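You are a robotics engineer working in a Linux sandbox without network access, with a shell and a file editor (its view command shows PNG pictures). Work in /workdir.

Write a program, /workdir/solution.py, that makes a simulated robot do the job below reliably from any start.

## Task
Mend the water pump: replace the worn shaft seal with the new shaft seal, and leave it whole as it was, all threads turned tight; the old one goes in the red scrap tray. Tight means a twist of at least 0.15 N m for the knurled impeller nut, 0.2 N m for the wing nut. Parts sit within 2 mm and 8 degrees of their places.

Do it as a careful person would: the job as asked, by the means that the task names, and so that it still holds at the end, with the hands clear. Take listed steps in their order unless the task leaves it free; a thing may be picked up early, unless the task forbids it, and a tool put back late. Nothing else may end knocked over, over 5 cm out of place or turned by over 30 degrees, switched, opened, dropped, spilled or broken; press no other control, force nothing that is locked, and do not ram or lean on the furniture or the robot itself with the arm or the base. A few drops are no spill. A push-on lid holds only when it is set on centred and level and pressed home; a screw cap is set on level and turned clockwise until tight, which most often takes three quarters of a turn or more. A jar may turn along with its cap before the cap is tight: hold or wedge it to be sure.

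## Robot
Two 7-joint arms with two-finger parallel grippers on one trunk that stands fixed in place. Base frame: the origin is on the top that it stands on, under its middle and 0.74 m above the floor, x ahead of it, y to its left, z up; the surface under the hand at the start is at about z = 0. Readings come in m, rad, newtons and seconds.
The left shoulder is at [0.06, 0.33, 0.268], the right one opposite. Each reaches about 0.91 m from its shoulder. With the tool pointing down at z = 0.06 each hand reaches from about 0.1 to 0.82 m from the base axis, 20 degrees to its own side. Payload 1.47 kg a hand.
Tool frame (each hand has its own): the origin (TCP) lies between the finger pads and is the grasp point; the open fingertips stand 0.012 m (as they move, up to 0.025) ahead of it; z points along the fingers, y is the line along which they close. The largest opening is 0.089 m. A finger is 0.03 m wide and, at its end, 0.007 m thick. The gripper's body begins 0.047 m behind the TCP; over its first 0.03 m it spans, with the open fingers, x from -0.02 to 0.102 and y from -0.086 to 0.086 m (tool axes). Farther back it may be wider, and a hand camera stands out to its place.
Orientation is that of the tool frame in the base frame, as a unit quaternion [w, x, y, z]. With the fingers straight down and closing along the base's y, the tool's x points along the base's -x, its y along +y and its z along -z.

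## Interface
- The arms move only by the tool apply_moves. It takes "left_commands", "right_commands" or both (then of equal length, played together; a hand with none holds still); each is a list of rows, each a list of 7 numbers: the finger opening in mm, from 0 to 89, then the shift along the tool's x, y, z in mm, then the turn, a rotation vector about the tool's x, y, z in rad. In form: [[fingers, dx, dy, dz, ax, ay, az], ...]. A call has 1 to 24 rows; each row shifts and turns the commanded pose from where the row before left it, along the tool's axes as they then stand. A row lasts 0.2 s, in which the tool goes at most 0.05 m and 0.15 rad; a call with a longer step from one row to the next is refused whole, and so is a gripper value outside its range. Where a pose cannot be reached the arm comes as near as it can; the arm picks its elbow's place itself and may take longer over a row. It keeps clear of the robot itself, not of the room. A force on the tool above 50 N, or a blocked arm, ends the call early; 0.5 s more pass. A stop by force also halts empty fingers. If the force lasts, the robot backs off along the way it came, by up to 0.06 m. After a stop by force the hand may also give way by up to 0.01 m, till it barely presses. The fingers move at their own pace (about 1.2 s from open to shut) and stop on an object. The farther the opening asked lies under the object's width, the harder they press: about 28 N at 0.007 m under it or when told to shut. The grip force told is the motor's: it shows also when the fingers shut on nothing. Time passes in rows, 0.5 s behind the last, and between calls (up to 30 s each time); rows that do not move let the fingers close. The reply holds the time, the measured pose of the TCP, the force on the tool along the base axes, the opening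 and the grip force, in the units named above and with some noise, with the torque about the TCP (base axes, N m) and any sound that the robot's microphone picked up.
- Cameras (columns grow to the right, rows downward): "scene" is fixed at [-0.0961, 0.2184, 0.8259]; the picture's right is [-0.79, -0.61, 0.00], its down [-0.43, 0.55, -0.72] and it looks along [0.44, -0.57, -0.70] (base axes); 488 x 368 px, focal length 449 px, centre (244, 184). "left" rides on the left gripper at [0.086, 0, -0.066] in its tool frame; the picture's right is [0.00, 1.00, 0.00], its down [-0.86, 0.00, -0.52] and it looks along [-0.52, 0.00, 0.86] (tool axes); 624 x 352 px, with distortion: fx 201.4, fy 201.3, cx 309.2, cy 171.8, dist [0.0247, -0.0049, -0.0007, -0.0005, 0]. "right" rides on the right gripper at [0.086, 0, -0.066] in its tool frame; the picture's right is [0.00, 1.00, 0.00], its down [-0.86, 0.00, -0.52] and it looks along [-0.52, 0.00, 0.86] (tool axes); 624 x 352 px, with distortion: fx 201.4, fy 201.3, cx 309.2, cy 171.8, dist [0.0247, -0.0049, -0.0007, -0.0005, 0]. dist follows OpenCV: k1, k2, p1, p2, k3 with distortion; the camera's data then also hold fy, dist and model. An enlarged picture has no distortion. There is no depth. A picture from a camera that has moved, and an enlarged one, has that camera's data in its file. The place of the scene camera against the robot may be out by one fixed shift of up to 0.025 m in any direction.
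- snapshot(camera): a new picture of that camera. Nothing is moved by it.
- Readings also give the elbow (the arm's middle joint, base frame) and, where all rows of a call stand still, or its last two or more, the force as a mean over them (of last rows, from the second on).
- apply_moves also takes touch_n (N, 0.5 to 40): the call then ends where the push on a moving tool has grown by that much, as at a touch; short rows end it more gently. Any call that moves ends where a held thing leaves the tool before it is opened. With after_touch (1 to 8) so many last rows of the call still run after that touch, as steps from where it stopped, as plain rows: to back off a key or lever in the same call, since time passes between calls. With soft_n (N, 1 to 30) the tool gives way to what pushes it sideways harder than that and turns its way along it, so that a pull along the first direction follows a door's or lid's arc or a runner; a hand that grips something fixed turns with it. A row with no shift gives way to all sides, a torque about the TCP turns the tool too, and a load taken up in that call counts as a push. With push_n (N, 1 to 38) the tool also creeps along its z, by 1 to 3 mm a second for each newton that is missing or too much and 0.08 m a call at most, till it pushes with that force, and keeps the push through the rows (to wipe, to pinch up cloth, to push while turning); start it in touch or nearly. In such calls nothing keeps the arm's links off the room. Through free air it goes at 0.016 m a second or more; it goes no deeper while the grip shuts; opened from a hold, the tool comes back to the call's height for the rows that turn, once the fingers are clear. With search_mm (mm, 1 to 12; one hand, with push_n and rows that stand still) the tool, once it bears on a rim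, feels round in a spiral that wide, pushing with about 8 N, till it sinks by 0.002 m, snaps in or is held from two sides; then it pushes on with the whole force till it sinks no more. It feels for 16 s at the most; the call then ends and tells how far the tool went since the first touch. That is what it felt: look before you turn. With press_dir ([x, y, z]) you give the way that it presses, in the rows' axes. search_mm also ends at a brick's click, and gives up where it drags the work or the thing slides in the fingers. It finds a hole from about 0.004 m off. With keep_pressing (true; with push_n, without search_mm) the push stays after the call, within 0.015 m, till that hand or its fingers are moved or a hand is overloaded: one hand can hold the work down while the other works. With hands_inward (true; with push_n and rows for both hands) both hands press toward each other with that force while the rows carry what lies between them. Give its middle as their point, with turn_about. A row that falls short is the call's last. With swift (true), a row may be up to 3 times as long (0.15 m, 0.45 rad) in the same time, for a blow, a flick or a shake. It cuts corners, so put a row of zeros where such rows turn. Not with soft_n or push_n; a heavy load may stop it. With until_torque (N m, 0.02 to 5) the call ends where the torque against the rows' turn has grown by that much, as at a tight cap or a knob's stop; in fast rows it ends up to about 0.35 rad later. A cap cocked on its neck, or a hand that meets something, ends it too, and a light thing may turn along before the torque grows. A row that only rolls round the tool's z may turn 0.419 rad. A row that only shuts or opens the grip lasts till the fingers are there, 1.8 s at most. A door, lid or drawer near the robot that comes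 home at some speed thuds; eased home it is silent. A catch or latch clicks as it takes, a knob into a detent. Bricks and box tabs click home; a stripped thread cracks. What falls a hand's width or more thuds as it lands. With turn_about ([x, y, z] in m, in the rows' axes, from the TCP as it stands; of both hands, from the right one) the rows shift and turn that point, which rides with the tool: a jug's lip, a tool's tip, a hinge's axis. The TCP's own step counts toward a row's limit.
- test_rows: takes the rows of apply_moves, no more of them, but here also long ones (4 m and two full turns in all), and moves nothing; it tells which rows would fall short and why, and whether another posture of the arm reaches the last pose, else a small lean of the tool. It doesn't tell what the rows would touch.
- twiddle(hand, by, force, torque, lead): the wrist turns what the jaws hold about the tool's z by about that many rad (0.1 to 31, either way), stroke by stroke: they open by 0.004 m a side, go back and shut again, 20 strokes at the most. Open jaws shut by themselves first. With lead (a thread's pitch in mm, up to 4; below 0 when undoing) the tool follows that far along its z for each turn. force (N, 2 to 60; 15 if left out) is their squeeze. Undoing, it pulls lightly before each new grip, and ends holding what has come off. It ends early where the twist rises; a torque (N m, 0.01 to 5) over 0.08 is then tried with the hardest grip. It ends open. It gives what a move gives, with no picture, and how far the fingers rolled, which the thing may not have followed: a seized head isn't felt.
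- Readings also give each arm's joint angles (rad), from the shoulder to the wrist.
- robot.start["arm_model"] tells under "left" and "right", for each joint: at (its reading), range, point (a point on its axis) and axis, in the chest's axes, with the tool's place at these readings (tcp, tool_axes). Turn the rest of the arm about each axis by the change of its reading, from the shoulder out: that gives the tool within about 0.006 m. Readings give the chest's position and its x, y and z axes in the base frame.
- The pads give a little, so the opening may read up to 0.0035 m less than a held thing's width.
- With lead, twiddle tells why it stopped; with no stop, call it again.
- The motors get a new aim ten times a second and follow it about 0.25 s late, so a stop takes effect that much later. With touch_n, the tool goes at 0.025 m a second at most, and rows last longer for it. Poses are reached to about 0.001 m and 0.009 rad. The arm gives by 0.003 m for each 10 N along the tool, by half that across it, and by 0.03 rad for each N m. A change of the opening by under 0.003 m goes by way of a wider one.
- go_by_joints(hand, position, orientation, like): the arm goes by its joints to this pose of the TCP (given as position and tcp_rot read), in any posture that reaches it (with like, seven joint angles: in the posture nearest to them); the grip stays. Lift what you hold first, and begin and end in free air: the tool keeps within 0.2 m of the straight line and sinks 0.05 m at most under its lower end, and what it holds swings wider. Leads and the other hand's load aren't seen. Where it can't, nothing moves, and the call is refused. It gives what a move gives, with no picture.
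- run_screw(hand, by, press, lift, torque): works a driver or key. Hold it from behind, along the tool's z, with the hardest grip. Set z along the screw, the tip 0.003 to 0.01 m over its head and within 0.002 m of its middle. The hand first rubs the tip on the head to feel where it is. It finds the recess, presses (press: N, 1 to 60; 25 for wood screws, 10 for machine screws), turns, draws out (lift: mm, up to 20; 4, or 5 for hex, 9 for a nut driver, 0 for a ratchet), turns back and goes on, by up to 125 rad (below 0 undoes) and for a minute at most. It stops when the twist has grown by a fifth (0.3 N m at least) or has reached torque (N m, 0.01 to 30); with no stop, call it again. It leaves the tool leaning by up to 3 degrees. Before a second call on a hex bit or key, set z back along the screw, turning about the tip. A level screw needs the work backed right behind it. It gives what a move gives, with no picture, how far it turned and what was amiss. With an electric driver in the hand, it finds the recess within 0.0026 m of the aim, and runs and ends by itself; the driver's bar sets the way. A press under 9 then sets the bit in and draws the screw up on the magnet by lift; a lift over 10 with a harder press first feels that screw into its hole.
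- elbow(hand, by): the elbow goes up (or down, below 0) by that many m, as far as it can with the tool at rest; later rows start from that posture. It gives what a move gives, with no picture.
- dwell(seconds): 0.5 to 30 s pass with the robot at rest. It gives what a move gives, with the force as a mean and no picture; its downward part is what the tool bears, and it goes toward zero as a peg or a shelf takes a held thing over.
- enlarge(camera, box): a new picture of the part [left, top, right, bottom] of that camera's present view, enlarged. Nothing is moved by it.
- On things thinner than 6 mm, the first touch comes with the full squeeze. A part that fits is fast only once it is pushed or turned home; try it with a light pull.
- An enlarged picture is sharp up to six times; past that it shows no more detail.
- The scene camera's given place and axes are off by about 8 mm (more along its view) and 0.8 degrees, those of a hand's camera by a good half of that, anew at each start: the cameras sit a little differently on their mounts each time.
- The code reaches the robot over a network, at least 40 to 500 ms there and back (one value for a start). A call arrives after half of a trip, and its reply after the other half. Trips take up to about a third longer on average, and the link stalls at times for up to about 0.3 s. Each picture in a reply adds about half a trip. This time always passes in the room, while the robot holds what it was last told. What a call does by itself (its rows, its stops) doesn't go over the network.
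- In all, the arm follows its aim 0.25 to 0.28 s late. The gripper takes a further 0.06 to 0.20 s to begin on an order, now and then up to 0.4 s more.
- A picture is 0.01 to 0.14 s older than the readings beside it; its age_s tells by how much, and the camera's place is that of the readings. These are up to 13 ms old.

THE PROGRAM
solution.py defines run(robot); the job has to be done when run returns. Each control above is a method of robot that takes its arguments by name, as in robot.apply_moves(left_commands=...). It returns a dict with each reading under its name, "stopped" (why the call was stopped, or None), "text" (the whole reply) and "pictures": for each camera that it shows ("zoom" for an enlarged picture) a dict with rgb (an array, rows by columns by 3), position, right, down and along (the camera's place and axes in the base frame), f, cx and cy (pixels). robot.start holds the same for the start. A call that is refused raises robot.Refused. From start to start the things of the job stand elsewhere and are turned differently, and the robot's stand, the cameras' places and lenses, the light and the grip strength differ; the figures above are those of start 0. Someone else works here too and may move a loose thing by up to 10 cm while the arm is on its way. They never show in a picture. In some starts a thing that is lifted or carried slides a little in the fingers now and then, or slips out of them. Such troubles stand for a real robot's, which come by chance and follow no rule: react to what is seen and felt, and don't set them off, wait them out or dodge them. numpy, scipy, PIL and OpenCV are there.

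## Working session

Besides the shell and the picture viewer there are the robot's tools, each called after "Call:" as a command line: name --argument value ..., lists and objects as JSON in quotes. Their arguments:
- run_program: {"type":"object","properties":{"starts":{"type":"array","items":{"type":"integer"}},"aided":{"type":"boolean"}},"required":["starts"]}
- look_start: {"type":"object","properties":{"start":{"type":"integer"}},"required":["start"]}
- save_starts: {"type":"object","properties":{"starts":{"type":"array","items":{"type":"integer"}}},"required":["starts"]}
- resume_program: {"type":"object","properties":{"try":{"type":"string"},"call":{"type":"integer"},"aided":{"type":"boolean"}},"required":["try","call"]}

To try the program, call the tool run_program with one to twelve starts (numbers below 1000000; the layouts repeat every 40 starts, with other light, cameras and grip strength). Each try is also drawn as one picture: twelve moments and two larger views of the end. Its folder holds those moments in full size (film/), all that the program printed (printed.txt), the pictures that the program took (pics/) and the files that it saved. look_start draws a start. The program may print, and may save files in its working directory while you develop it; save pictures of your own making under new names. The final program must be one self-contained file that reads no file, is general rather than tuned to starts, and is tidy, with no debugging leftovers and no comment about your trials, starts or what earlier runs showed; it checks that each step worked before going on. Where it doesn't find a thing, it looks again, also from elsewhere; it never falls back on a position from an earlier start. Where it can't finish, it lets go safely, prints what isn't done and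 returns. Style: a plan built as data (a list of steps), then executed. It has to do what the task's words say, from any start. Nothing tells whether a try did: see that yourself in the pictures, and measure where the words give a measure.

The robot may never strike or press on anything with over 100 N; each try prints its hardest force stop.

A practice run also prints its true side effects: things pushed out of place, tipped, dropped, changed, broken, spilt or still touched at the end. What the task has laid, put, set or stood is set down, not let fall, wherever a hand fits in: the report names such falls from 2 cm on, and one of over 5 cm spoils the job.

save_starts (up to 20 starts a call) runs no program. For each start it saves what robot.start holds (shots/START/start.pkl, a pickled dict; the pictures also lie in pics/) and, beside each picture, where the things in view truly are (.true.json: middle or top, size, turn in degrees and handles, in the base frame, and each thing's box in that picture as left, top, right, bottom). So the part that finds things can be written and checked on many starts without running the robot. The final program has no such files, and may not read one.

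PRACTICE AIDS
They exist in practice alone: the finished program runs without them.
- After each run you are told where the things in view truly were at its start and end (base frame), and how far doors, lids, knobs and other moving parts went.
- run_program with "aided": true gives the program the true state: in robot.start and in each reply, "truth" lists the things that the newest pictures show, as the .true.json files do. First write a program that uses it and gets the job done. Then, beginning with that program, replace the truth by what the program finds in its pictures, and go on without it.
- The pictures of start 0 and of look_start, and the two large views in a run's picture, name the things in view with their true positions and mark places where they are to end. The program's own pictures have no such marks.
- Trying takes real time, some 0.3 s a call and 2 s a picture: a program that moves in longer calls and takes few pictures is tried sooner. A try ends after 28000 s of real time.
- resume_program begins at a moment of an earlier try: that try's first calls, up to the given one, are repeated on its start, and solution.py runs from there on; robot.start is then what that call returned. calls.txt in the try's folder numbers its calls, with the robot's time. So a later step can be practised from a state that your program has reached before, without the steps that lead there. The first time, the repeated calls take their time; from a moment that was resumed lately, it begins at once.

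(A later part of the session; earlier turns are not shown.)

View /tmp/m.png

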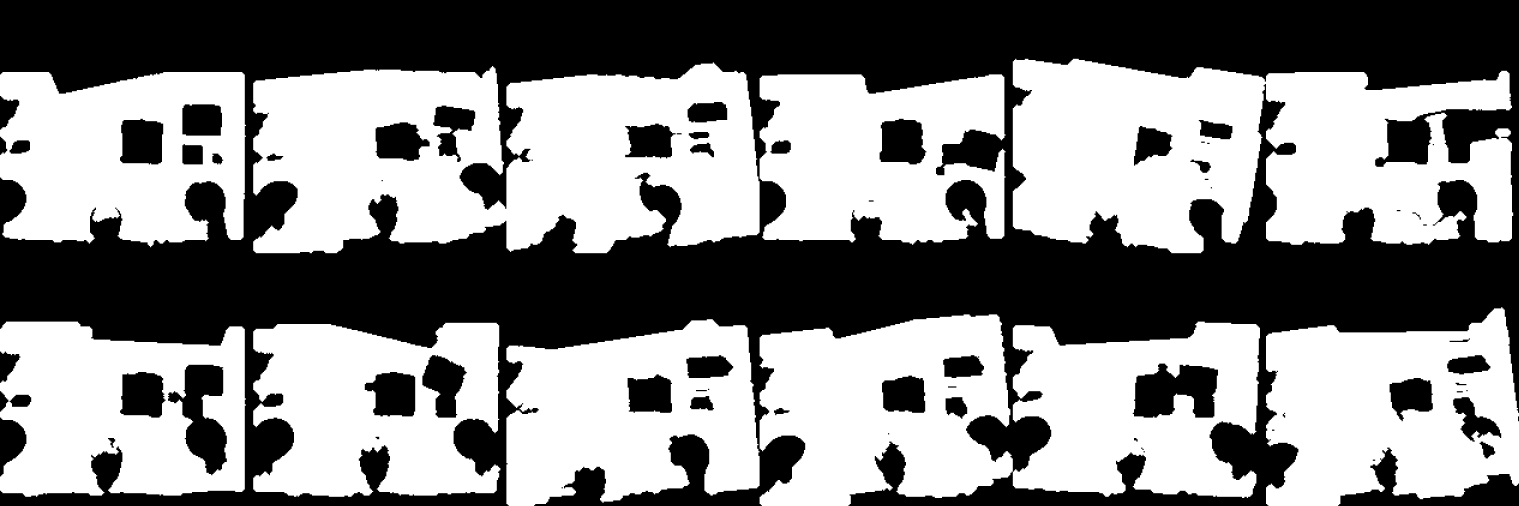

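```bash
cd /workdir && ls src dev && cat src/a_head.py src/b_vision.py
```

```text
dev:
c1.py
e1.py
e10.py
e11.py
e12.py
e2.py
e3.py
e4.py
e5.py
e6.py
e7.py
e8.py
e9.py
lib0.py
lib1.py
off.py
startid.pkl
t1.py
t2.py
t3.py
t4.py
t5.py
t6.py
vis0.py

src:
a_head.py
b_vision.py
c_things.py
"""Replace the shaft seal of a water pump, working with the right arm and its hand camera."""
from dataclasses import dataclass, field

import cv2
import numpy as np
from scipy import ndimage
from scipy.optimize import least_squares
from scipy.spatial.transform import Rotation

PI = np.pi


class Trouble(Exception):
    """Something did not go as expected."""


def at(place, z):
    """The point over a place at the height z."""
    return np.array([place[0], place[1], z])


def heading(angle):
    return np.array([np.cos(angle), np.sin(angle), 0.0])


def apart(a, b):
    """The distance of two places, seen from above."""
    return float(np.hypot(a[0] - b[0], a[1] - b[1]))


def nearest(angle, to, period=2 * PI):
    """The angle's equivalent that lies nearest to another."""
    return to + (angle - to + period / 2) % period - period / 2


def about_z(angle):
    return Rotation.from_rotvec([0.0, 0.0, angle])


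# ---------------------------------------------------------------- pictures

class Mount:
    """Where the hand camera sits on the tool: the given place and a correction that is measured."""

    def __init__(self, picture, tcp, tool):
        self.place = tool.inv().apply(np.array(picture["position"]) - tcp)
        self.axes = tool.inv() * camera_axes(picture)
        self.error = np.zeros(6)


def camera_axes(picture):
    return Rotation.from_matrix(np.column_stack([picture[k] for k in ("right", "down", "along")]))


class View:
    """A picture of the hand camera, with the tool's place at that moment."""

    def __init__(self, picture, tcp, mount):
        self.rgb = np.asarray(picture["rgb"], np.float32)
        self.smooth = cv2.GaussianBlur(self.rgb, (0, 0), 0.8)
        self.focal = np.array([picture["f"], picture.get("fy", picture["f"])])
        self.centre = np.array([picture["cx"], picture["cy"]]) - 0.5
        self.dist = picture.get("dist")
        self.axes = camera_axes(picture)
        self.tcp, self.tool, self.mount = tcp, self.axes * mount.axes.inv(), mount

    def camera(self):
        error = self.mount.error
        return self.tcp + self.tool.apply(self.mount.place + error[:3]), self.axes * Rotation.from_rotvec(error[3:])

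    def project(self, points):
        place, axes = self.camera()
        q = (points - place) @ axes.as_matrix()
        depth = np.maximum(q[..., 2], 1e-3)
        x, y = q[..., 0] / depth, q[..., 1] / depth
        if self.dist is not None:
            k1, k2, p1, p2, k3 = self.dist
            r = np.minimum(x * x + y * y, 3.5)
            x, y = x * k + 2 * p1 * x * y + p2 * (r + 2 * x * x), y * k + p1 * (r + 2 * y * y) + 2 * p2 * x * y
        return np.stack([x, y], -1) * self.focal + self.centre

    def scale(self, point):
        """Pixels per metre at a point."""
        place, axes = self.camera()
        return self.focal[0] / max(axes.inv().apply(point - place)[2], 0.02)

    def shows(self, pixels, border=2):
        height, width = self.rgb.shape[:2]
        u, v = pixels[..., 0], pixels[..., 1]
        return (u > border) & (v > border) & (u < width - 1 - border) & (v < height - 1 - border)

    def sample(self, pixels, image=None):
        grid = np.clip(pixels, -9, 9999).astype(np.float32).reshape(len(pixels), -1, 2)
        found = cv2.remap(self.smooth if image is None else image, grid, None, cv2.INTER_LINEAR,
                          borderMode=cv2.BORDER_REPLICATE)
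        return found.reshape(*pixels.shape[:-1], -1)

    def flatten(self, grid, z):
        """The picture as seen from above on the plane z, and which of its cells the picture covers."""
        pixels = self.project(grid.points(z))
        blur = 0.5 * grid.cell * self.scale(at(grid.middle, z))
        return self.sample(pixels, cv2.GaussianBlur(self.rgb, (0, 0), max(blur, 0.5))), self.shows(pixels)


class Grid:
    """Square cells round a place on the table; the first index runs along x."""

    def __init__(self, middle, reach, cell):
        self.middle, self.cell, self.half = at(middle, 0.0), cell, int(np.ceil(reach / cell))

    def points(self, z=0.0):
        steps = np.arange(-self.half, self.half + 1) * self.cell
        x, y = np.meshgrid(steps, steps, indexing="ij")
        return self.middle + np.stack([x, y, np.full_like(x, z)], -1)

    def place(self, index):
        return self.middle + at(np.array(index) - self.half, 0.0) * self.cell

    def index(self, points):
        steps = np.round((points[..., :2] - self.middle[:2]) / self.cell).astype(int) + self.half
        return tuple(np.moveaxis(np.clip(steps, 0, 2 * self.half), -1, 0))


def edge_field(image):
    """For each pixel a complex number: its length tells how clear an edge is, its angle twice the normal's."""
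    image = np.sqrt(image + 8.0)
    gx, gy = np.gradient(image, axis=(0, 1))
    xx, yy, xy = (gx * gx).sum(-1), (gy * gy).sum(-1), (gx * gy).sum(-1)
    return (xx - yy + 2j * xy) / (xx + yy + 0.2 ** 2)


def ring_match(view, grid, rims, foot):
    """For each cell, how well level rims (radius, height) round it match the picture's edges."""
    margin = int(np.ceil(max(radius for radius, _ in rims) / grid.cell)) + 2
    wide = Grid(grid.middle, (grid.half + margin - 0.5) * grid.cell, grid.cell)
    x, y = np.meshgrid(*[np.arange(-margin, margin + 1.0)] * 2, indexing="ij")
    total = 0.0
    for z in sorted({z for _, z in rims}):
        image, seen = view.flatten(wide, foot + z)
        edges = edge_field(image) * seen
        kernel = 0.0
        for radius in (r for r, height in rims if height == z):
            band = np.exp(-0.5 * ((np.hypot(x, y) - radius / grid.cell) / 0.6) ** 2)
            kernel = kernel + band / band.sum() * np.exp(2j * np.arctan2(y, x))
        total = total + cv2.filter2D(edges.real, -1, kernel.real) + cv2.filter2D(edges.imag, -1, kernel.imag)
    return total[margin:-margin, margin:-margin] / len(rims)


def ring(radius, z, centre=(0.0, 0.0), count=72):
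    """A level circle as an outline: pairs of close points along it."""
    angles = np.arange(count)[:, None] * 2 * PI / count + [0.0, 0.01]
    return at(centre, z) + radius * np.stack([np.cos(angles), np.sin(angles), 0 * angles], -1)


def outline_of(rims):
    return np.concatenate([ring(radius, z) for radius, z in rims])


def placed(outline, place, yaw=0.0):
    return outline @ about_z(yaw).as_matrix().T + place


def trace(view, outline):
    """The outline's pixels and normals in the picture."""
    pixels = view.project(outline)
    along = pixels[..., 1, :] - pixels[..., 0, :]
    along /= np.linalg.norm(along, axis=-1, keepdims=True) + 1e-12
    return pixels[..., 0, :], along[..., ::-1] * [1, -1]


def find_edges(view, outline, reach):
    """The edges next to an outline: which of its points have one, at what pixels, with what normals."""
    pixels, normals = trace(view, outline)
    span = max(reach * view.scale(outline[:, 0].mean(0)), 2.0)
    steps = np.arange(-span, span + 0.01, 0.5)
    lines = pixels[:, None] + normals[:, None] * steps[:, None]
    along = normals[:, None, ::-1] * [1, -1]
    profile = np.sqrt(sum(view.sample(lines + along * k) for k in (-1.5, 0, 1.5)) / 3 + 8.0)
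    slope = np.linalg.norm(np.gradient(profile, axis=1), axis=2)
    best = np.clip(np.argmax(slope * np.exp(-0.5 * (steps / span) ** 2), 1), 1, len(steps) - 2)
    before, peak, after = (slope[np.arange(len(best)), best + k] for k in (-1, 0, 1))
    good = (peak >= before) & (peak >= after) & (peak > 0.05) & view.shows(pixels, span)
    shift = steps[best] + 0.25 * (before - after) / np.minimum(before - 2 * peak + after, -1e-9)
    return good, (pixels + normals * shift[:, None])[good], normals[good]


def fit_outline(views, model, start, spread, reaches=(0.0012, 0.0007, 0.0004)):
    """Adjust the numbers of model(numbers), an outline, until it lies on the pictures' edges.

    spread tells how far each number is expected to be from its start.
    """
    start, spread = np.asarray(start, float), np.asarray(spread, float)
    numbers = start
    for reach in reaches:
        outline = model(numbers)
        found = [(view, view.scale(outline[:, 0].mean(0)), *find_edges(view, outline, reach)) for view in views]

        def misses(x):
            points = model(x)[:, 0]
            gaps = [((view.project(points[good]) - pixels) * normals).sum(1) / scale
                    for view, scale, good, pixels, normals in found]
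            return np.concatenate([*gaps, (x - start) / spread * 0.0002]) * 1000

        numbers = least_squares(misses, numbers, loss="cauchy", f_scale=reach * 300, x_scale=spread, max_nfev=12).x
    model(numbers)
    return numbers


def outline_match(view, outline, blur=0.0003):
    """How well outlines (any number of them, in the leading axes) lie along the picture's edges: 0 to 1."""
    points = outline.reshape(-1, 3)
    pixels_per_blur = max(blur * view.scale(points.mean(0)), 0.7)
    image = cv2.GaussianBlur(view.rgb, (0, 0), pixels_per_blur)
    image = cv2.resize(image, None, fx=1 / pixels_per_blur, fy=1 / pixels_per_blur, interpolation=cv2.INTER_LINEAR)
    edges = edge_field(image)
    pixels, normals = trace(view, outline)
    found = view.sample((pixels + 0.5) / pixels_per_blur - 0.5, np.stack([edges.real, edges.imag], -1).astype(np.float32))
    wanted = (normals[..., 1] + 1j * normals[..., 0]) ** 2
    return ((found[..., 0] * wanted.real + found[..., 1] * wanted.imag) * view.shows(pixels)).mean(-1)


def blueness(rgb):
    return (rgb[..., 2] - rgb[..., 0]) / (rgb[..., 2] + rgb[..., 0] + 12.0)


def redness(rgb):
    return (rgb[..., 0] - rgb[..., 1]) / (rgb[..., 0] + rgb[..., 1] + 12.0)
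```

```bash
cd /workdir && cat src/c_things.py && cat dev/off.py && cat dev/t6.py
```

```text
# ---------------------------------------------------------------- the things and how they look
# A rim is a level round edge, (radius, height over the thing's foot). Lengths are in m, openings in mm.

CASING_RIMS = ((0.035, 0.1008), (0.0449, 0.1015))
SHAFT_TOP, STUD_TOP, STUD_SPAN = 0.113, 0.119, 0.062
PUMP_BLOCKS = ((-0.065, 0.065, 0.065, 0.010), (0.0, 0.072, 0.025, 0.056),       # x from, x to, half of y, height
               (0.0, 0.075, 0.012, 0.098), (-0.010, 0.010, 0.072, STUD_TOP))
PUMP_DRUMS = ((0.050, 0.102), (0.006, SHAFT_TOP))                               # radius, height
TRAY_BLOCK, TRAY_FLOOR = (-0.057, 0.057, 0.047, 0.032), 0.004
PITCH, THREAD = 0.001, 0.006
GOOD_MATCH = 0.45


def wing_outline():
    """Both faces of both wings of a wing nut; they lie along x."""
    corners = np.array([(5.2, 9), (7.8, 17.5), (9, 19.7), (11, 20.3), (13.5, 20), (15.2, 18.5), (16.3, 13.5), (11.8, 6)])
    run = np.r_[0, np.cumsum(np.linalg.norm(np.diff(corners, axis=0), axis=1))]
    steps = np.arange(0.5, run[-1] - 0.5, 0.8)[:, None] + [0.0, 0.05]
    x, z = np.interp(steps, run, corners[:, 0]), np.interp(steps, run, corners[:, 1])
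    return np.concatenate([np.stack([end * x, face + 0 * x, z], -1) for end in (1, -1) for face in (1.5, -1.5)]) / 1000


def ear_outline():
    """The holes and ends of the cover's ears; they lie along y."""
    return np.concatenate([ring(radius, 0.014, (0, side * STUD_SPAN), 36) for side in (1, -1) for radius in (0.0037, 0.0095)])


@dataclass(eq=False)
class Part:
    name: str
    rims: tuple
    drums: tuple                # (radius, height) of upright cylinders that enclose it
    width: float                # between the fingers
    opening: float              # of the fingers round it
    grip: float                 # height of the TCP over its foot
    seat: float                 # height of its foot on the pump
    marks: np.ndarray = None    # edges that show how it is turned
    blue: int = 0               # 1 if it is blue, -1 if it is not, 0 if its colour tells nothing
    stud: int = 0               # the side of the stud that it sits on; 0 for the pump's axis
    stroke: float = 0.0         # a nut's turn in one grip
    torque: float = 0.0         # the twist that a nut is tightened to
    state: str = "pump"         # or "hand", "table", "tray", "lost"
    place: np.ndarray = field(default_factory=lambda: np.zeros(3))
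    yaw: float = 0.0
    turns: float = 0.0          # how far a nut stands from its seat

    @property
    def radius(self):
        return max(radius for radius, _ in self.drums)

    @property
    def height(self):
        return max(height for _, height in self.drums)


def make_parts():
    seal = dict(rims=((0.01255, 0.012), (0.0053, 0.0112)), drums=((0.0125, 0.012),),
                width=25, opening=35, grip=0.0272, seat=0.076)
    wing_nut = dict(rims=((0.00695, 0.009), (0.00333, 0.009)), drums=((0.0165, 0.020),), marks=wing_outline(),
                    width=3.2, opening=42, grip=0.0355, seat=0.110, stroke=PI, torque=0.3)
    parts = [
        Part("first wing nut", stud=1, **wing_nut),
        Part("second wing nut", stud=-1, **wing_nut),
        Part("cover", ((0.01455, 0.040), (0.0199, 0.040), (0.0449, 0.0125)), ((0.072, 0.016), (0.020, 0.040)),
             marks=ear_outline(), blue=1, width=40, opening=54, grip=0.046, seat=0.096),
        Part("knurled nut", ((0.0106, 0.012), (0.0034, 0.012)), ((0.011, 0.012),),
             width=22, opening=32, grip=0.028, seat=0.104, stroke=4.6, torque=0.18),
        Part("impeller", ((0.01095, 0.016), (0.0053, 0.016), (0.0239, 0.006)), ((0.033, 0.010), (0.011, 0.016)),
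             blue=-1, width=22, opening=33, grip=0.0332, seat=0.088),
        Part("worn seal", blue=-1, **seal),
        Part("new seal", blue=1, state="lost", **seal),
    ]
    return {part.name: part for part in parts}


def raised(rims, by):
    return tuple((radius, z + by) for radius, z in rims)


def best_place(view, rims, near, reach, cell=0.0005):
    """Where within reach of a foot point the rims match best, and how well."""
    grid = Grid(near, reach, cell)
    score = ring_match(view, grid, rims, near[2])
    best = np.unravel_index(np.argmax(score), score.shape)
    return at(grid.place(best), near[2]), score[best]


def best_yaw(views, outline, place, around, reach=PI / 2, step=0.01, blur=0.0004):
    """How an outline at a place is most likely turned, and how well it then matches."""
    yaws = around + np.arange(-reach, reach, step)
    outlines = np.stack([placed(outline, place, yaw) for yaw in yaws])
    score = np.mean([outline_match(view, outlines, blur) for view in views], 0)
    return yaws[np.argmax(score)], score.max()


def colour_fits(view, part, foot):
    radius, z = part.rims[0]
    face = 0.8 * radius if part.marks is None else 0.7 * part.rims[-1][0]
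    blue = np.median(blueness(view.sample(view.project(ring(face, z)[:, 0] + foot))))
    return part.blue == 0 or (blue > 0.12) == (part.blue > 0)


def see_part(view, part, near, reach):
    """The foot point and yaw of a part that stands upright within reach of a foot point, or None."""
    foot, _ = best_place(view, part.rims, near, reach)
    rims = outline_of(part.rims)
    foot[:2] = fit_outline([view], lambda x: placed(rims, at(x, near[2])), foot[:2], [0.002] * 2, (0.0006, 0.0004))
    each = [outline_match(view, placed(ring(*rim), foot)) for rim in part.rims]
    if np.mean(each) < GOOD_MATCH or min(each) < 0.2 or not colour_fits(view, part, foot):
        return None
    return foot, part.yaw if part.marks is None else best_yaw([view], part.marks, foot, part.yaw)[0]


def see_held(view, part, foot, yaw):
    """A part in the fingers, expected upright at a foot point: its foot point, its lean and its yaw, or None."""
    tries = [best_place(view, part.rims, foot + [0, 0, drop], 0.012) for drop in np.arange(-0.010, 0.006, 0.002)]
    start = max(tries, key=lambda found: found[1])[0]
    hinge, top = view.tool.apply([0, 1, 0]), at((0, 0), part.height)
    rims = outline_of(part.rims)
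    whole = rims if part.marks is None else np.concatenate([rims, part.marks])
    if part.marks is not None:
        yaw = best_yaw([view], part.marks, start, yaw, 0.3, 0.005)[0]

    def posed(outline, x):
        return (placed(outline, -top, x[4]) @ Rotation.from_rotvec(hinge * x[3]).as_matrix().T) + top + x[:3]

    x = fit_outline([view], lambda x: posed(whole, x), [*start, 0.0, yaw], [0.003] * 3 + [0.15, 0.05])
    if outline_match(view, posed(rims, x)) < GOOD_MATCH:
        return None
    return posed(np.zeros(3), x), x[3], x[4]


def likely_places(view, rims, middle, reach, blue=0, count=4):
    """The places in a wide view where level rims may be, the likeliest first."""
    radius, top = max(rims)
    grid = Grid(middle, reach, max(0.0008, 0.8 / view.scale(at(middle, top))))
    score = ring_match(view, grid, rims, 0.0)
    if blue > 0:
        colour = cv2.GaussianBlur(blueness(view.flatten(grid, top)[0]), (0, 0), 0.4 * radius / grid.cell)
        score = score * np.clip(colour / 0.2, 0.2, 1.0)
    peaks = np.argwhere((score == ndimage.maximum_filter(score, int(0.02 / grid.cell))) & (score > 0.2))
    return [grid.place(index) for index in sorted(peaks, key=lambda index: -score[tuple(index)])[:count]]


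def see_tray(view, middle, reach):
    """The middle and yaw of the red tray, or None."""
    grid = Grid(middle, reach, 0.002)
    image, seen = view.flatten(grid, TRAY_BLOCK[3] / 2)
    labels, count = ndimage.label(ndimage.binary_closing((redness(image) > 0.3) & seen, iterations=2))
    for label in range(1, count + 1):
        cells = np.argwhere(labels == label)
        centre, sides, angle = cv2.minAreaRect(cells.astype(np.float32))
        short, long = np.sort(sides) * grid.cell
        if 0.078 < short < 0.135 and 0.098 < long < 0.155 and len(cells) > 0.6 * sides[0] * sides[1]:
            return grid.place(centre), np.radians(angle) + (PI / 2 if sides[1] > sides[0] else 0.0)
    return None


def see_bare_table(view, grid, round_about):
    """The cells that show the bare table top: wide, even patches of the colour that prevails round a place."""
    image, seen = view.flatten(grid, 0.0)
    red, green, blue = np.moveaxis(np.log(image + 6.0), -1, 0)
    tones = np.stack([green - (red + blue) / 2, blue - red, (red + green + blue) / 3], -1)
    near = seen & (np.linalg.norm(grid.points() - at(round_about, 0.0), axis=-1) < 0.25)
    off = np.abs(tones - np.median(tones[near], 0)) / [0.06, 0.22, 0.75]
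    even = np.hypot(*np.gradient(tones[..., 2])) < 0.09
    labels, count = ndimage.label(ndimage.binary_opening(seen & even & (off.max(-1) < 1), iterations=2))
    wide = np.bincount(labels.ravel()) * grid.cell ** 2 > 0.006
    return wide[labels] & (labels > 0)


def calibrate(views, mount, rims, stud_rims, axis):
    """Measure the camera's mount from views of the closed pump; gives the pump's axis and the line of its studs."""
    spread = np.array([0.005] * 3 + [0.007] * 3)
    top = max(z for _, z in rims)
    for cell in (0.0012, 0.0006):
        found = [view.project(at(best_place(view, rims, axis, 25 * cell, cell)[0], top)) for view in views]

        def misses(x):
            mount.error = x[:6]
            point = at(x[6:], top)
            gaps = [(view.project(point) - pixel) / view.scale(point) for view, pixel in zip(views, found)]
            return np.concatenate([np.ravel(gaps) / 0.0004, x[:6] / spread])

        x = least_squares(misses, np.r_[mount.error, axis[:2]], loss="soft_l1", x_scale=0.005).x
        mount.error, axis = x[:6], at(x[6:], 0.0)
    studs = np.concatenate([placed(outline_of(stud_rims), (0, side * STUD_SPAN, 0)) for side in (1, -1)])
    yaw = best_yaw(views, studs, axis, 0.0, blur=0.0008)[0]
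    whole = np.concatenate([outline_of(rims), studs])

    def model(x):
        mount.error = x[:6]
        return placed(whole, at(x[6:8], 0.0), x[8])

    x = fit_outline(views, model, np.r_[mount.error, axis[:2], yaw], np.r_[spread, 0.01, 0.01, 0.1],
                    (0.0016, 0.001, 0.0006, 0.0004))
    return at(x[6:8], 0.0), x[8], np.mean([outline_match(view, model(x)) for view in views])


def outlet_side(views, axis, yaw):
    """Of the two ways that the pump may face, the one with the brass outlet at its x."""
    def brass(way):
        spot = placed(ring(0.002, 0.095, (0.071, 0), 8)[:, 0], axis, way)
        return sum(-blueness(view.sample(view.project(spot))).mean() for view in views if view.shows(view.project(spot)).all())

    return max((yaw, yaw + PI), key=brass)
import pickle,glob,sys,time
sys.path.insert(0,'/workdir')
for f in sorted(glob.glob('/workdir/src/[a-c]_*.py')): exec(compile(open(f).read(),f,'exec'))
np.set_printoptions(precision=2,suppress=True,linewidth=170)
def quat(q): return Rotation.from_quat([*q[1:],q[0]])
def load(run,n):
    st=pickle.load(open(f'/workdir/shots/{n}/start.pkl','rb'))
    M=Mount(st['pictures']['right'],np.array(st['right_position']),quat(st['right_tcp_rot']))
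    S=pickle.load(open(f'/workdir/runs/{run}/right_shots.pkl','rb'))
    V=[]
    for s in S:
        v=View(s['pic'],np.array(s['pose'][0]),M); v.tag=s['tag']; v.truth=s['truth']; V.append(v)
    return M,V
def true(v,name): return [t for t in v.truth if t['name']==name]
def draw(v,outline,scale=1,col=(0,0,255)):
    im=cv2.resize(v.rgb[...,::-1].astype(np.uint8),None,fx=scale,fy=scale,interpolation=cv2.INTER_CUBIC)
    for u in v.project(outline[:,0]):
        if abs(u).max()<5000: cv2.circle(im,tuple(np.round(((u+.5)*scale-.5)*8).astype(int)),5,col,-1,cv2.LINE_AA,3)
    return im
def sheet(ims,cols,name='/tmp/m.png',scale=1):
    h=max(i.shape[0] for i in ims);w=max(i.shape[1] for i in ims);rows=-(-len(ims)//cols)
    o=np.zeros((rows*h,cols*w,3),np.uint8)
    for k,i in enumerate(ims):
        i=np.clip(i,0,255).astype(np.uint8)
        o[k//cols*h:k//cols*h+i.shape[0],k%cols*w:k%cols*w+i.shape[1]]=i if i.ndim==3 else i[...,None]
    cv2.imwrite(name,cv2.resize(o,None,fx=scale,fy=scale,interpolation=cv2.INTER_AREA))
SET=[0,4,6,13,15,17,22,27,31,34,36,38]
exec(open('/workdir/dev/off.py').read())
ims=[];cal={}
for n in SET:
    t0=time.time()
    M,V=load(f'019_start{n}',n); P=np.array(true(V[0],'pump cover')[0]['centre']); P[2]=0
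    parts=make_parts(); C=parts['cover']; W=parts['first wing nut']
    rims=raised(C.rims,C.seat)
    c=likely_places(V[0],rims,(0.28,-0.15),0.35,1)[0]
    cv=[v for v in V if v.tag=='cal']
    ax,yaw,q=calibrate(cv,M,rims,raised(W.rims,W.seat),c); yaw=outlet_side(cv,ax,yaw); cal[n]=M.error
    print(n,M.error[:3]*1000,np.degrees(M.error[3:]),(ax-P)[:2]*1000,np.degrees(yaw).round(2),q.round(2),round(time.time()-t0,1))
    for v,s in zip([v for v in V if v.tag=='stud'],(1,-1)):
        r=see_part(v,W,at(P+[0,.062*s,0],.11),.004)
        print('     wing',r and ((r[0]-P-[0,.062*s,0])[:2]*1000,np.degrees(r[1]%PI).round(1)),end='')
    S=[t for v in V for t in true(v,'new shaft seal')][0]['centre']; N=parts['new seal']
    print('\n     seal cand',[ [round(apart(p,S)*1000) for p in likely_places(v,N.rims,P,0.33,1)] for v in V[:4]],end='')
    v=[v for v in V if v.tag=='new']
    if v: r=see_part(v[0],N,at(S,0),.01); print(' close',r and (r[0]-S)[:2]*1000)
    T=[t for v in V for t in true(v,'scrap tray')][0]
    print('     tray',[(round(apart(r[0],T['centre'])*1000),round(np.degrees(nearest(r[1]-np.radians(T['yaw']),0,PI)))) if r else None for r in [see_tray(v,P,0.4) for v in V[:4]+V[-2:]]])
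    g=Grid(P+[0.05,0.05,0],0.42,0.004)
    ims+=[np.any([see_bare_table(v,g,P) for v in V[:4]],0)*255.]
pickle.dump(cal,open('/tmp/cal3.pkl','wb'))
sheet([i[::-1,::-1] for i in ims],6,scale=1.2)
```

```bash
cd /workdir && cat dev/lib1.py && wc -l dev/e*.py solution.py
```

```text
import numpy as np, cv2, pickle
from scipy.spatial.transform import Rotation as Rot
PI=np.pi
LOG=open('log.txt','w',buffering=1)
def say(*a): print(*a,file=LOG)
FLIP=Rot.from_quat([0,1,0,0])
SH=np.array([0.06,-0.33,0])
def wrap(a): return (a+PI)%(2*PI)-PI
def azimuth(p): return np.arctan2(p[1]-SH[1],p[0]-SH[0])
def orient(yaw,tilt=0.): return Rot.from_euler('z',yaw)*FLIP*Rot.from_euler('y',-tilt)
def outward(p,twist=0.): return azimuth(p)-PI-twist
def unwrap(p,yaw): return outward(p)+wrap(yaw-outward(p))
def tip(gap): return 0.012+np.sqrt(0.055**2-(0.035465-(0.089-gap)/2)**2)-0.042039
def extra(r):
    skip=('t:','left_','right_','chest','right joints','left joints')
    return ' | '.join(l for l in r['text'].split('\n') if not l.startswith(skip))
class Short(Exception): pass
class Arm:
    def __init__(s,robot,h='right'):
        s.robot=robot;s.h=h;s.r=robot.start;s.gap=89;s.shots=[];s.sync()
    def pose(s):
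        w,x,y,z=s.r[s.h+'_tcp_rot']
        return np.array(s.r[s.h+'_position']),Rot.from_quat([x,y,z,w])
    def sync(s): s.p,s.R=s.pose()
    def split(s,p,R):
        x=R.as_matrix()[:,1]
        yaw=unwrap(p,np.arctan2(x[1],x[0])-PI/2)
        return yaw,(Rot.from_euler('z',-yaw)*R)
    @property
    def yaw(s): return s.split(s.p,s.R)[0]
    @property
    def F(s): return np.array(s.r.get(s.h+'_mean force',s.r[s.h+'_force']))
    @property
    def width(s): return s.r[s.h+'_finger_gap']*1000
    def log(s,tag=''):
        r=s.r;h=s.h;p,R=s.pose();z=R.as_matrix()[:,2]
        say(f"{tag:8s} t{r['t']:.1f} p{np.round(p*1000,1).tolist()} e{np.round((p-s.p)*1000,1).tolist()} y{np.degrees(s.split(p,R)[0]):.1f} F{np.round(s.F,1).tolist()} Tz{r[h+'_torque'][2]} w{s.width:.1f} g{r[h+'_grasp_force']:.0f} J3 {r[h+'_joint angles'][2]:.2f} {extra(r)[:150]}")
    def path(s,p,yaw=None,tilt=0.,gap=None,step=0.048,rstep=0.145,start=None):
        p0,R0=start or (s.p,s.R)
        if gap is not None: s.gap=gap
        y0,l0=s.split(p0,R0)
        y1=y0 if yaw is None else unwrap(p,yaw)
        dl=(l0.inv()*orient(0,tilt)).as_rotvec()
        d=np.asarray(p,float)-p0
        n=int(np.ceil(max(np.linalg.norm(d)/step,(abs(y1-y0)+np.linalg.norm(dl))/rstep,1e-6)))
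        return [(s.gap,p0+d*k/n,Rot.from_euler('z',y0+(y1-y0)*k/n)*l0*Rot.from_rotvec(dl*k/n)) for k in range(1,n+1)]
    def play(s,way,**k):
        for i in range(0,len(way),24):
            rows=[];p,R=s.p,s.R
            for g,q,Q in way[i:i+24]:
                v=(R.inv()*Q).as_rotvec(); v[np.abs(v)<1e-7]=0
                d=R.inv().apply(q-p)*1000; d[np.abs(d)<1e-5]=0
                rows.append([float(g),*map(float,d),*map(float,v)]);p,R=q,Q
            s.r=s.robot.apply_moves(**{s.h+'_commands':rows},**k)
            if 'out of reach' in s.r['text']:
                s.sync(); s.log('SHORT'); raise Short(s.r['text'])
            if s.r['stopped'] and 'passed its limit' in s.r['stopped']:
                s.sync(); s.log('HIT'); raise Short(s.r['stopped'])
            if s.r['stopped'] or any(o in k for o in('push_n','soft_n')):
                s.sync()
                if s.r['stopped']: return False
            else: s.p,s.R=p,R
        return True
    def here(s,n=1,gap=None,at=None):
        if gap is not None: s.gap=gap
        p,R=at or (s.p,s.R)
        return [(s.gap,p,R)]*n
    def move(s,p,yaw=None,tilt=0.,gap=None,step=0.048,rstep=0.145,rest=0,**k):
        w=s.path(p,yaw,tilt,gap,step,rstep)
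        return s.play(w+w[-1:]*rest,**k)
    def fine(s,p,yaw=None,tilt=0.,gap=None,tol=0.0006,**k):
        p=np.asarray(p,float)
        if not s.move(p,yaw,tilt,gap,**k): return
        for i in range(3):
            e=p-s.pose()[0]
            if np.linalg.norm(e)<tol: break
            s.play([(s.gap,s.p+e*0.8,s.R)])
        s.p=s.p*0+p
    def roll(s,ang,dz=0.,at=None,step=0.41):
        p,R=at or (s.p,s.R); n=int(np.ceil(abs(ang)/step))
        return [(s.gap,p+R.apply([0,0,-dz*k/n]),R*Rot.from_euler('z',-ang*k/n)) for k in range(1,n+1)]
    def grip(s,gap,rest=0): return s.play(s.here(1+rest,gap))
    def posture(s,p,twist=0.):
        R=orient(outward(p,twist));q=R.as_quat()
        s.r=s.robot.go_by_joints(hand=s.h,position=list(map(float,p)),orientation=list(map(float,[q[3],*q[:3]])),like=[float(azimuth(p)),-0.5,0,2.2,0,1.3,float(twist)])
        s.p,s.R=np.array(p,float),R
    def project(s,P):
        p,R=s.pose()
        q=R.inv().apply(np.array(P)-p)-[0.086,0,-0.066]
        x,y,z=q[1],q@[-0.856,0,-0.517],q@[-0.517,0,0.856]
        return 309.2+201.4*x/z,171.8+201.4*y/z,z
    def zoom(s,P,half,tag=''):
        u,v,z=s.project(P); h=min(max(201*half/z,29),175); w=h*624/352
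        u=np.clip(u,w,624-w); v=np.clip(v,h,352-h)
        r=s.robot.enlarge(camera=s.h,box=[int(u-w),int(v-h),int(u+w),int(v+h)])
        return s.keep(r['pictures']['zoom'],tag,r)
    def snap(s,tag=''):
        r=s.robot.snapshot(camera=s.h)
        return s.keep(r['pictures'][s.h],tag,r)
    def keep(s,pic,tag,r):
        s.shots.append(dict(pic=pic,tag=tag,pose=(s.r[s.h+'_position'],s.r[s.h+'_tcp_rot']),truth=r.get('truth')))
        cv2.imwrite(f'{s.h[0]}{len(s.shots):02d}_{tag}.png',pic['rgb'][...,::-1])
        pickle.dump(s.shots,open(s.h+'_shots.pkl','wb'))
        s.truth=r.get('truth')
        return pic
    def tr(s,*names): tr({'truth':s.truth},*names)
def szoom(robot,P,half,tag):
    c=pickle.load(open('/workdir/shots/%d/start.pkl'%START,'rb'))['pictures']['scene']
    q=np.array(P)-c['position'];z=q@c['along'];u=c['cx']+c['f']*(q@c['right'])/z;v=c['cy']+c['f']*(q@c['down'])/z
    h=max(c['f']*half/z,31);w=h*488/368
    u=np.clip(u,w,488-w); v=np.clip(v,h,368-h)
    r=robot.enlarge(camera='scene',box=[int(u-w),int(v-h),int(u+w),int(v+h)])
    cv2.imwrite(f's_{tag}.png',r['pictures']['zoom']['rgb'][...,::-1])
    return r
def tr(r,*names):
    for t in r.get('truth') or []:
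        if any(n in t['name'] for n in names): say('    TRUE',t['name'],t.get('centre'),t['yaw'],t.get('tilt'),t.get('foot_top_z'),t['size'])
def at(p,z): return np.array([p[0],p[1],z])
def unscrew(A,c,z,stroke,opening,pitch,first):
    """gripped at yaw A.yaw"""
    total=0;ang=first
    for i in range(20):
        w=A.roll(ang,dz=pitch*ang/(2*PI)+0.002); A.play(w+w[-1:]*3); total+=ang; A.log('undo%.2f'%(total/2/PI))
        if A.F[2]>-2.5:
            A.play(A.path(A.p+[0,0,0.002])+A.here(3,at=(A.p+[0,0,0.002],A.R))); A.log('  pull')
            if A.F[2]>-2.5: return total
        w=A.here(1,opening)+A.roll(-stroke,dz=z+pitch*total/(2*PI)-A.p[2])
        A.play(w+A.here(1,0,at=w[-1][1:])); ang=stroke
def put(A,spot,z,yaw,clear=0.19,opening=45):
    A.move(at(A.p,clear)); A.move(at(spot,clear),yaw); A.move(at(spot,z+0.006)); A.log('low')
    A.move(at(spot,z-0.006),step=0.002,touch_n=2.5); A.log('down')
    A.grip(opening); A.move(at(spot,z+0.06))
def view(A,P,height,half,tag,yaw=None):
    yaw=outward(P) if yaw is None else yaw
    A.move(at(P,height)+orient(yaw).apply([-0.08,0,0]),yaw,rest=1); return A.zoom(P,half,tag)
def which(robot):
    d=pickle.load(open('/workdir/dev/startid.pkl','rb'))
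    return min(d,key=lambda s:np.linalg.norm(np.array(d[s])-robot.start['left_position']))
UP=[0,0,-1]
def unscrew(A,c,z,stroke,opening,pitch,first,V=0):
    total=0;ang=first
    opt=[{},dict(push_n=3,press_dir=UP),dict(push_n=3,press_dir=UP,soft_n=2),dict(soft_n=2)][V]
    for i in range(20):
        z0=A.pose()[0][2]
        w=A.roll(ang,dz=pitch*ang/(2*PI)+(0 if 'push_n' in opt else 0.002)); A.play(w+w[-1:]*2,**opt); total+=ang; A.log('undo%.2f'%(total/2/PI))
        if A.pose()[0][2]>z0+0.006: return total
        if A.F[2]>-1.5:
            p,R=A.p,A.R
            A.play(A.here(4),push_n=5,press_dir=UP); A.log('  pull')
            if A.pose()[0][2]>z0+0.006: return total
        goal=at(c,z+pitch*total/(2*PI))
        w=A.here(1,opening)+A.roll(-stroke,dz=goal[2]-A.p[2])
        A.play(w); A.log('   back')
        A.play([(opening,A.p+goal-A.pose()[0],orient(A.yaw))]+A.here(1,0,at=(A.p+goal-A.pose()[0],orient(A.yaw)))); A.p=goal; A.log('   grip'); ang=stroke
    raise Exception('stuck')
   17 dev/e1.py
   56 dev/e10.py
   37 dev/e11.py
   26 dev/e12.py
   22 dev/e2.py
   26 dev/e3.py
   25 dev/e4.py
   29 dev/e5.py
   38 dev/e6.py
   38 dev/e7.py
   37 dev/e8.py
   31 dev/e9.py
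  181 solution.py
  563 total
```

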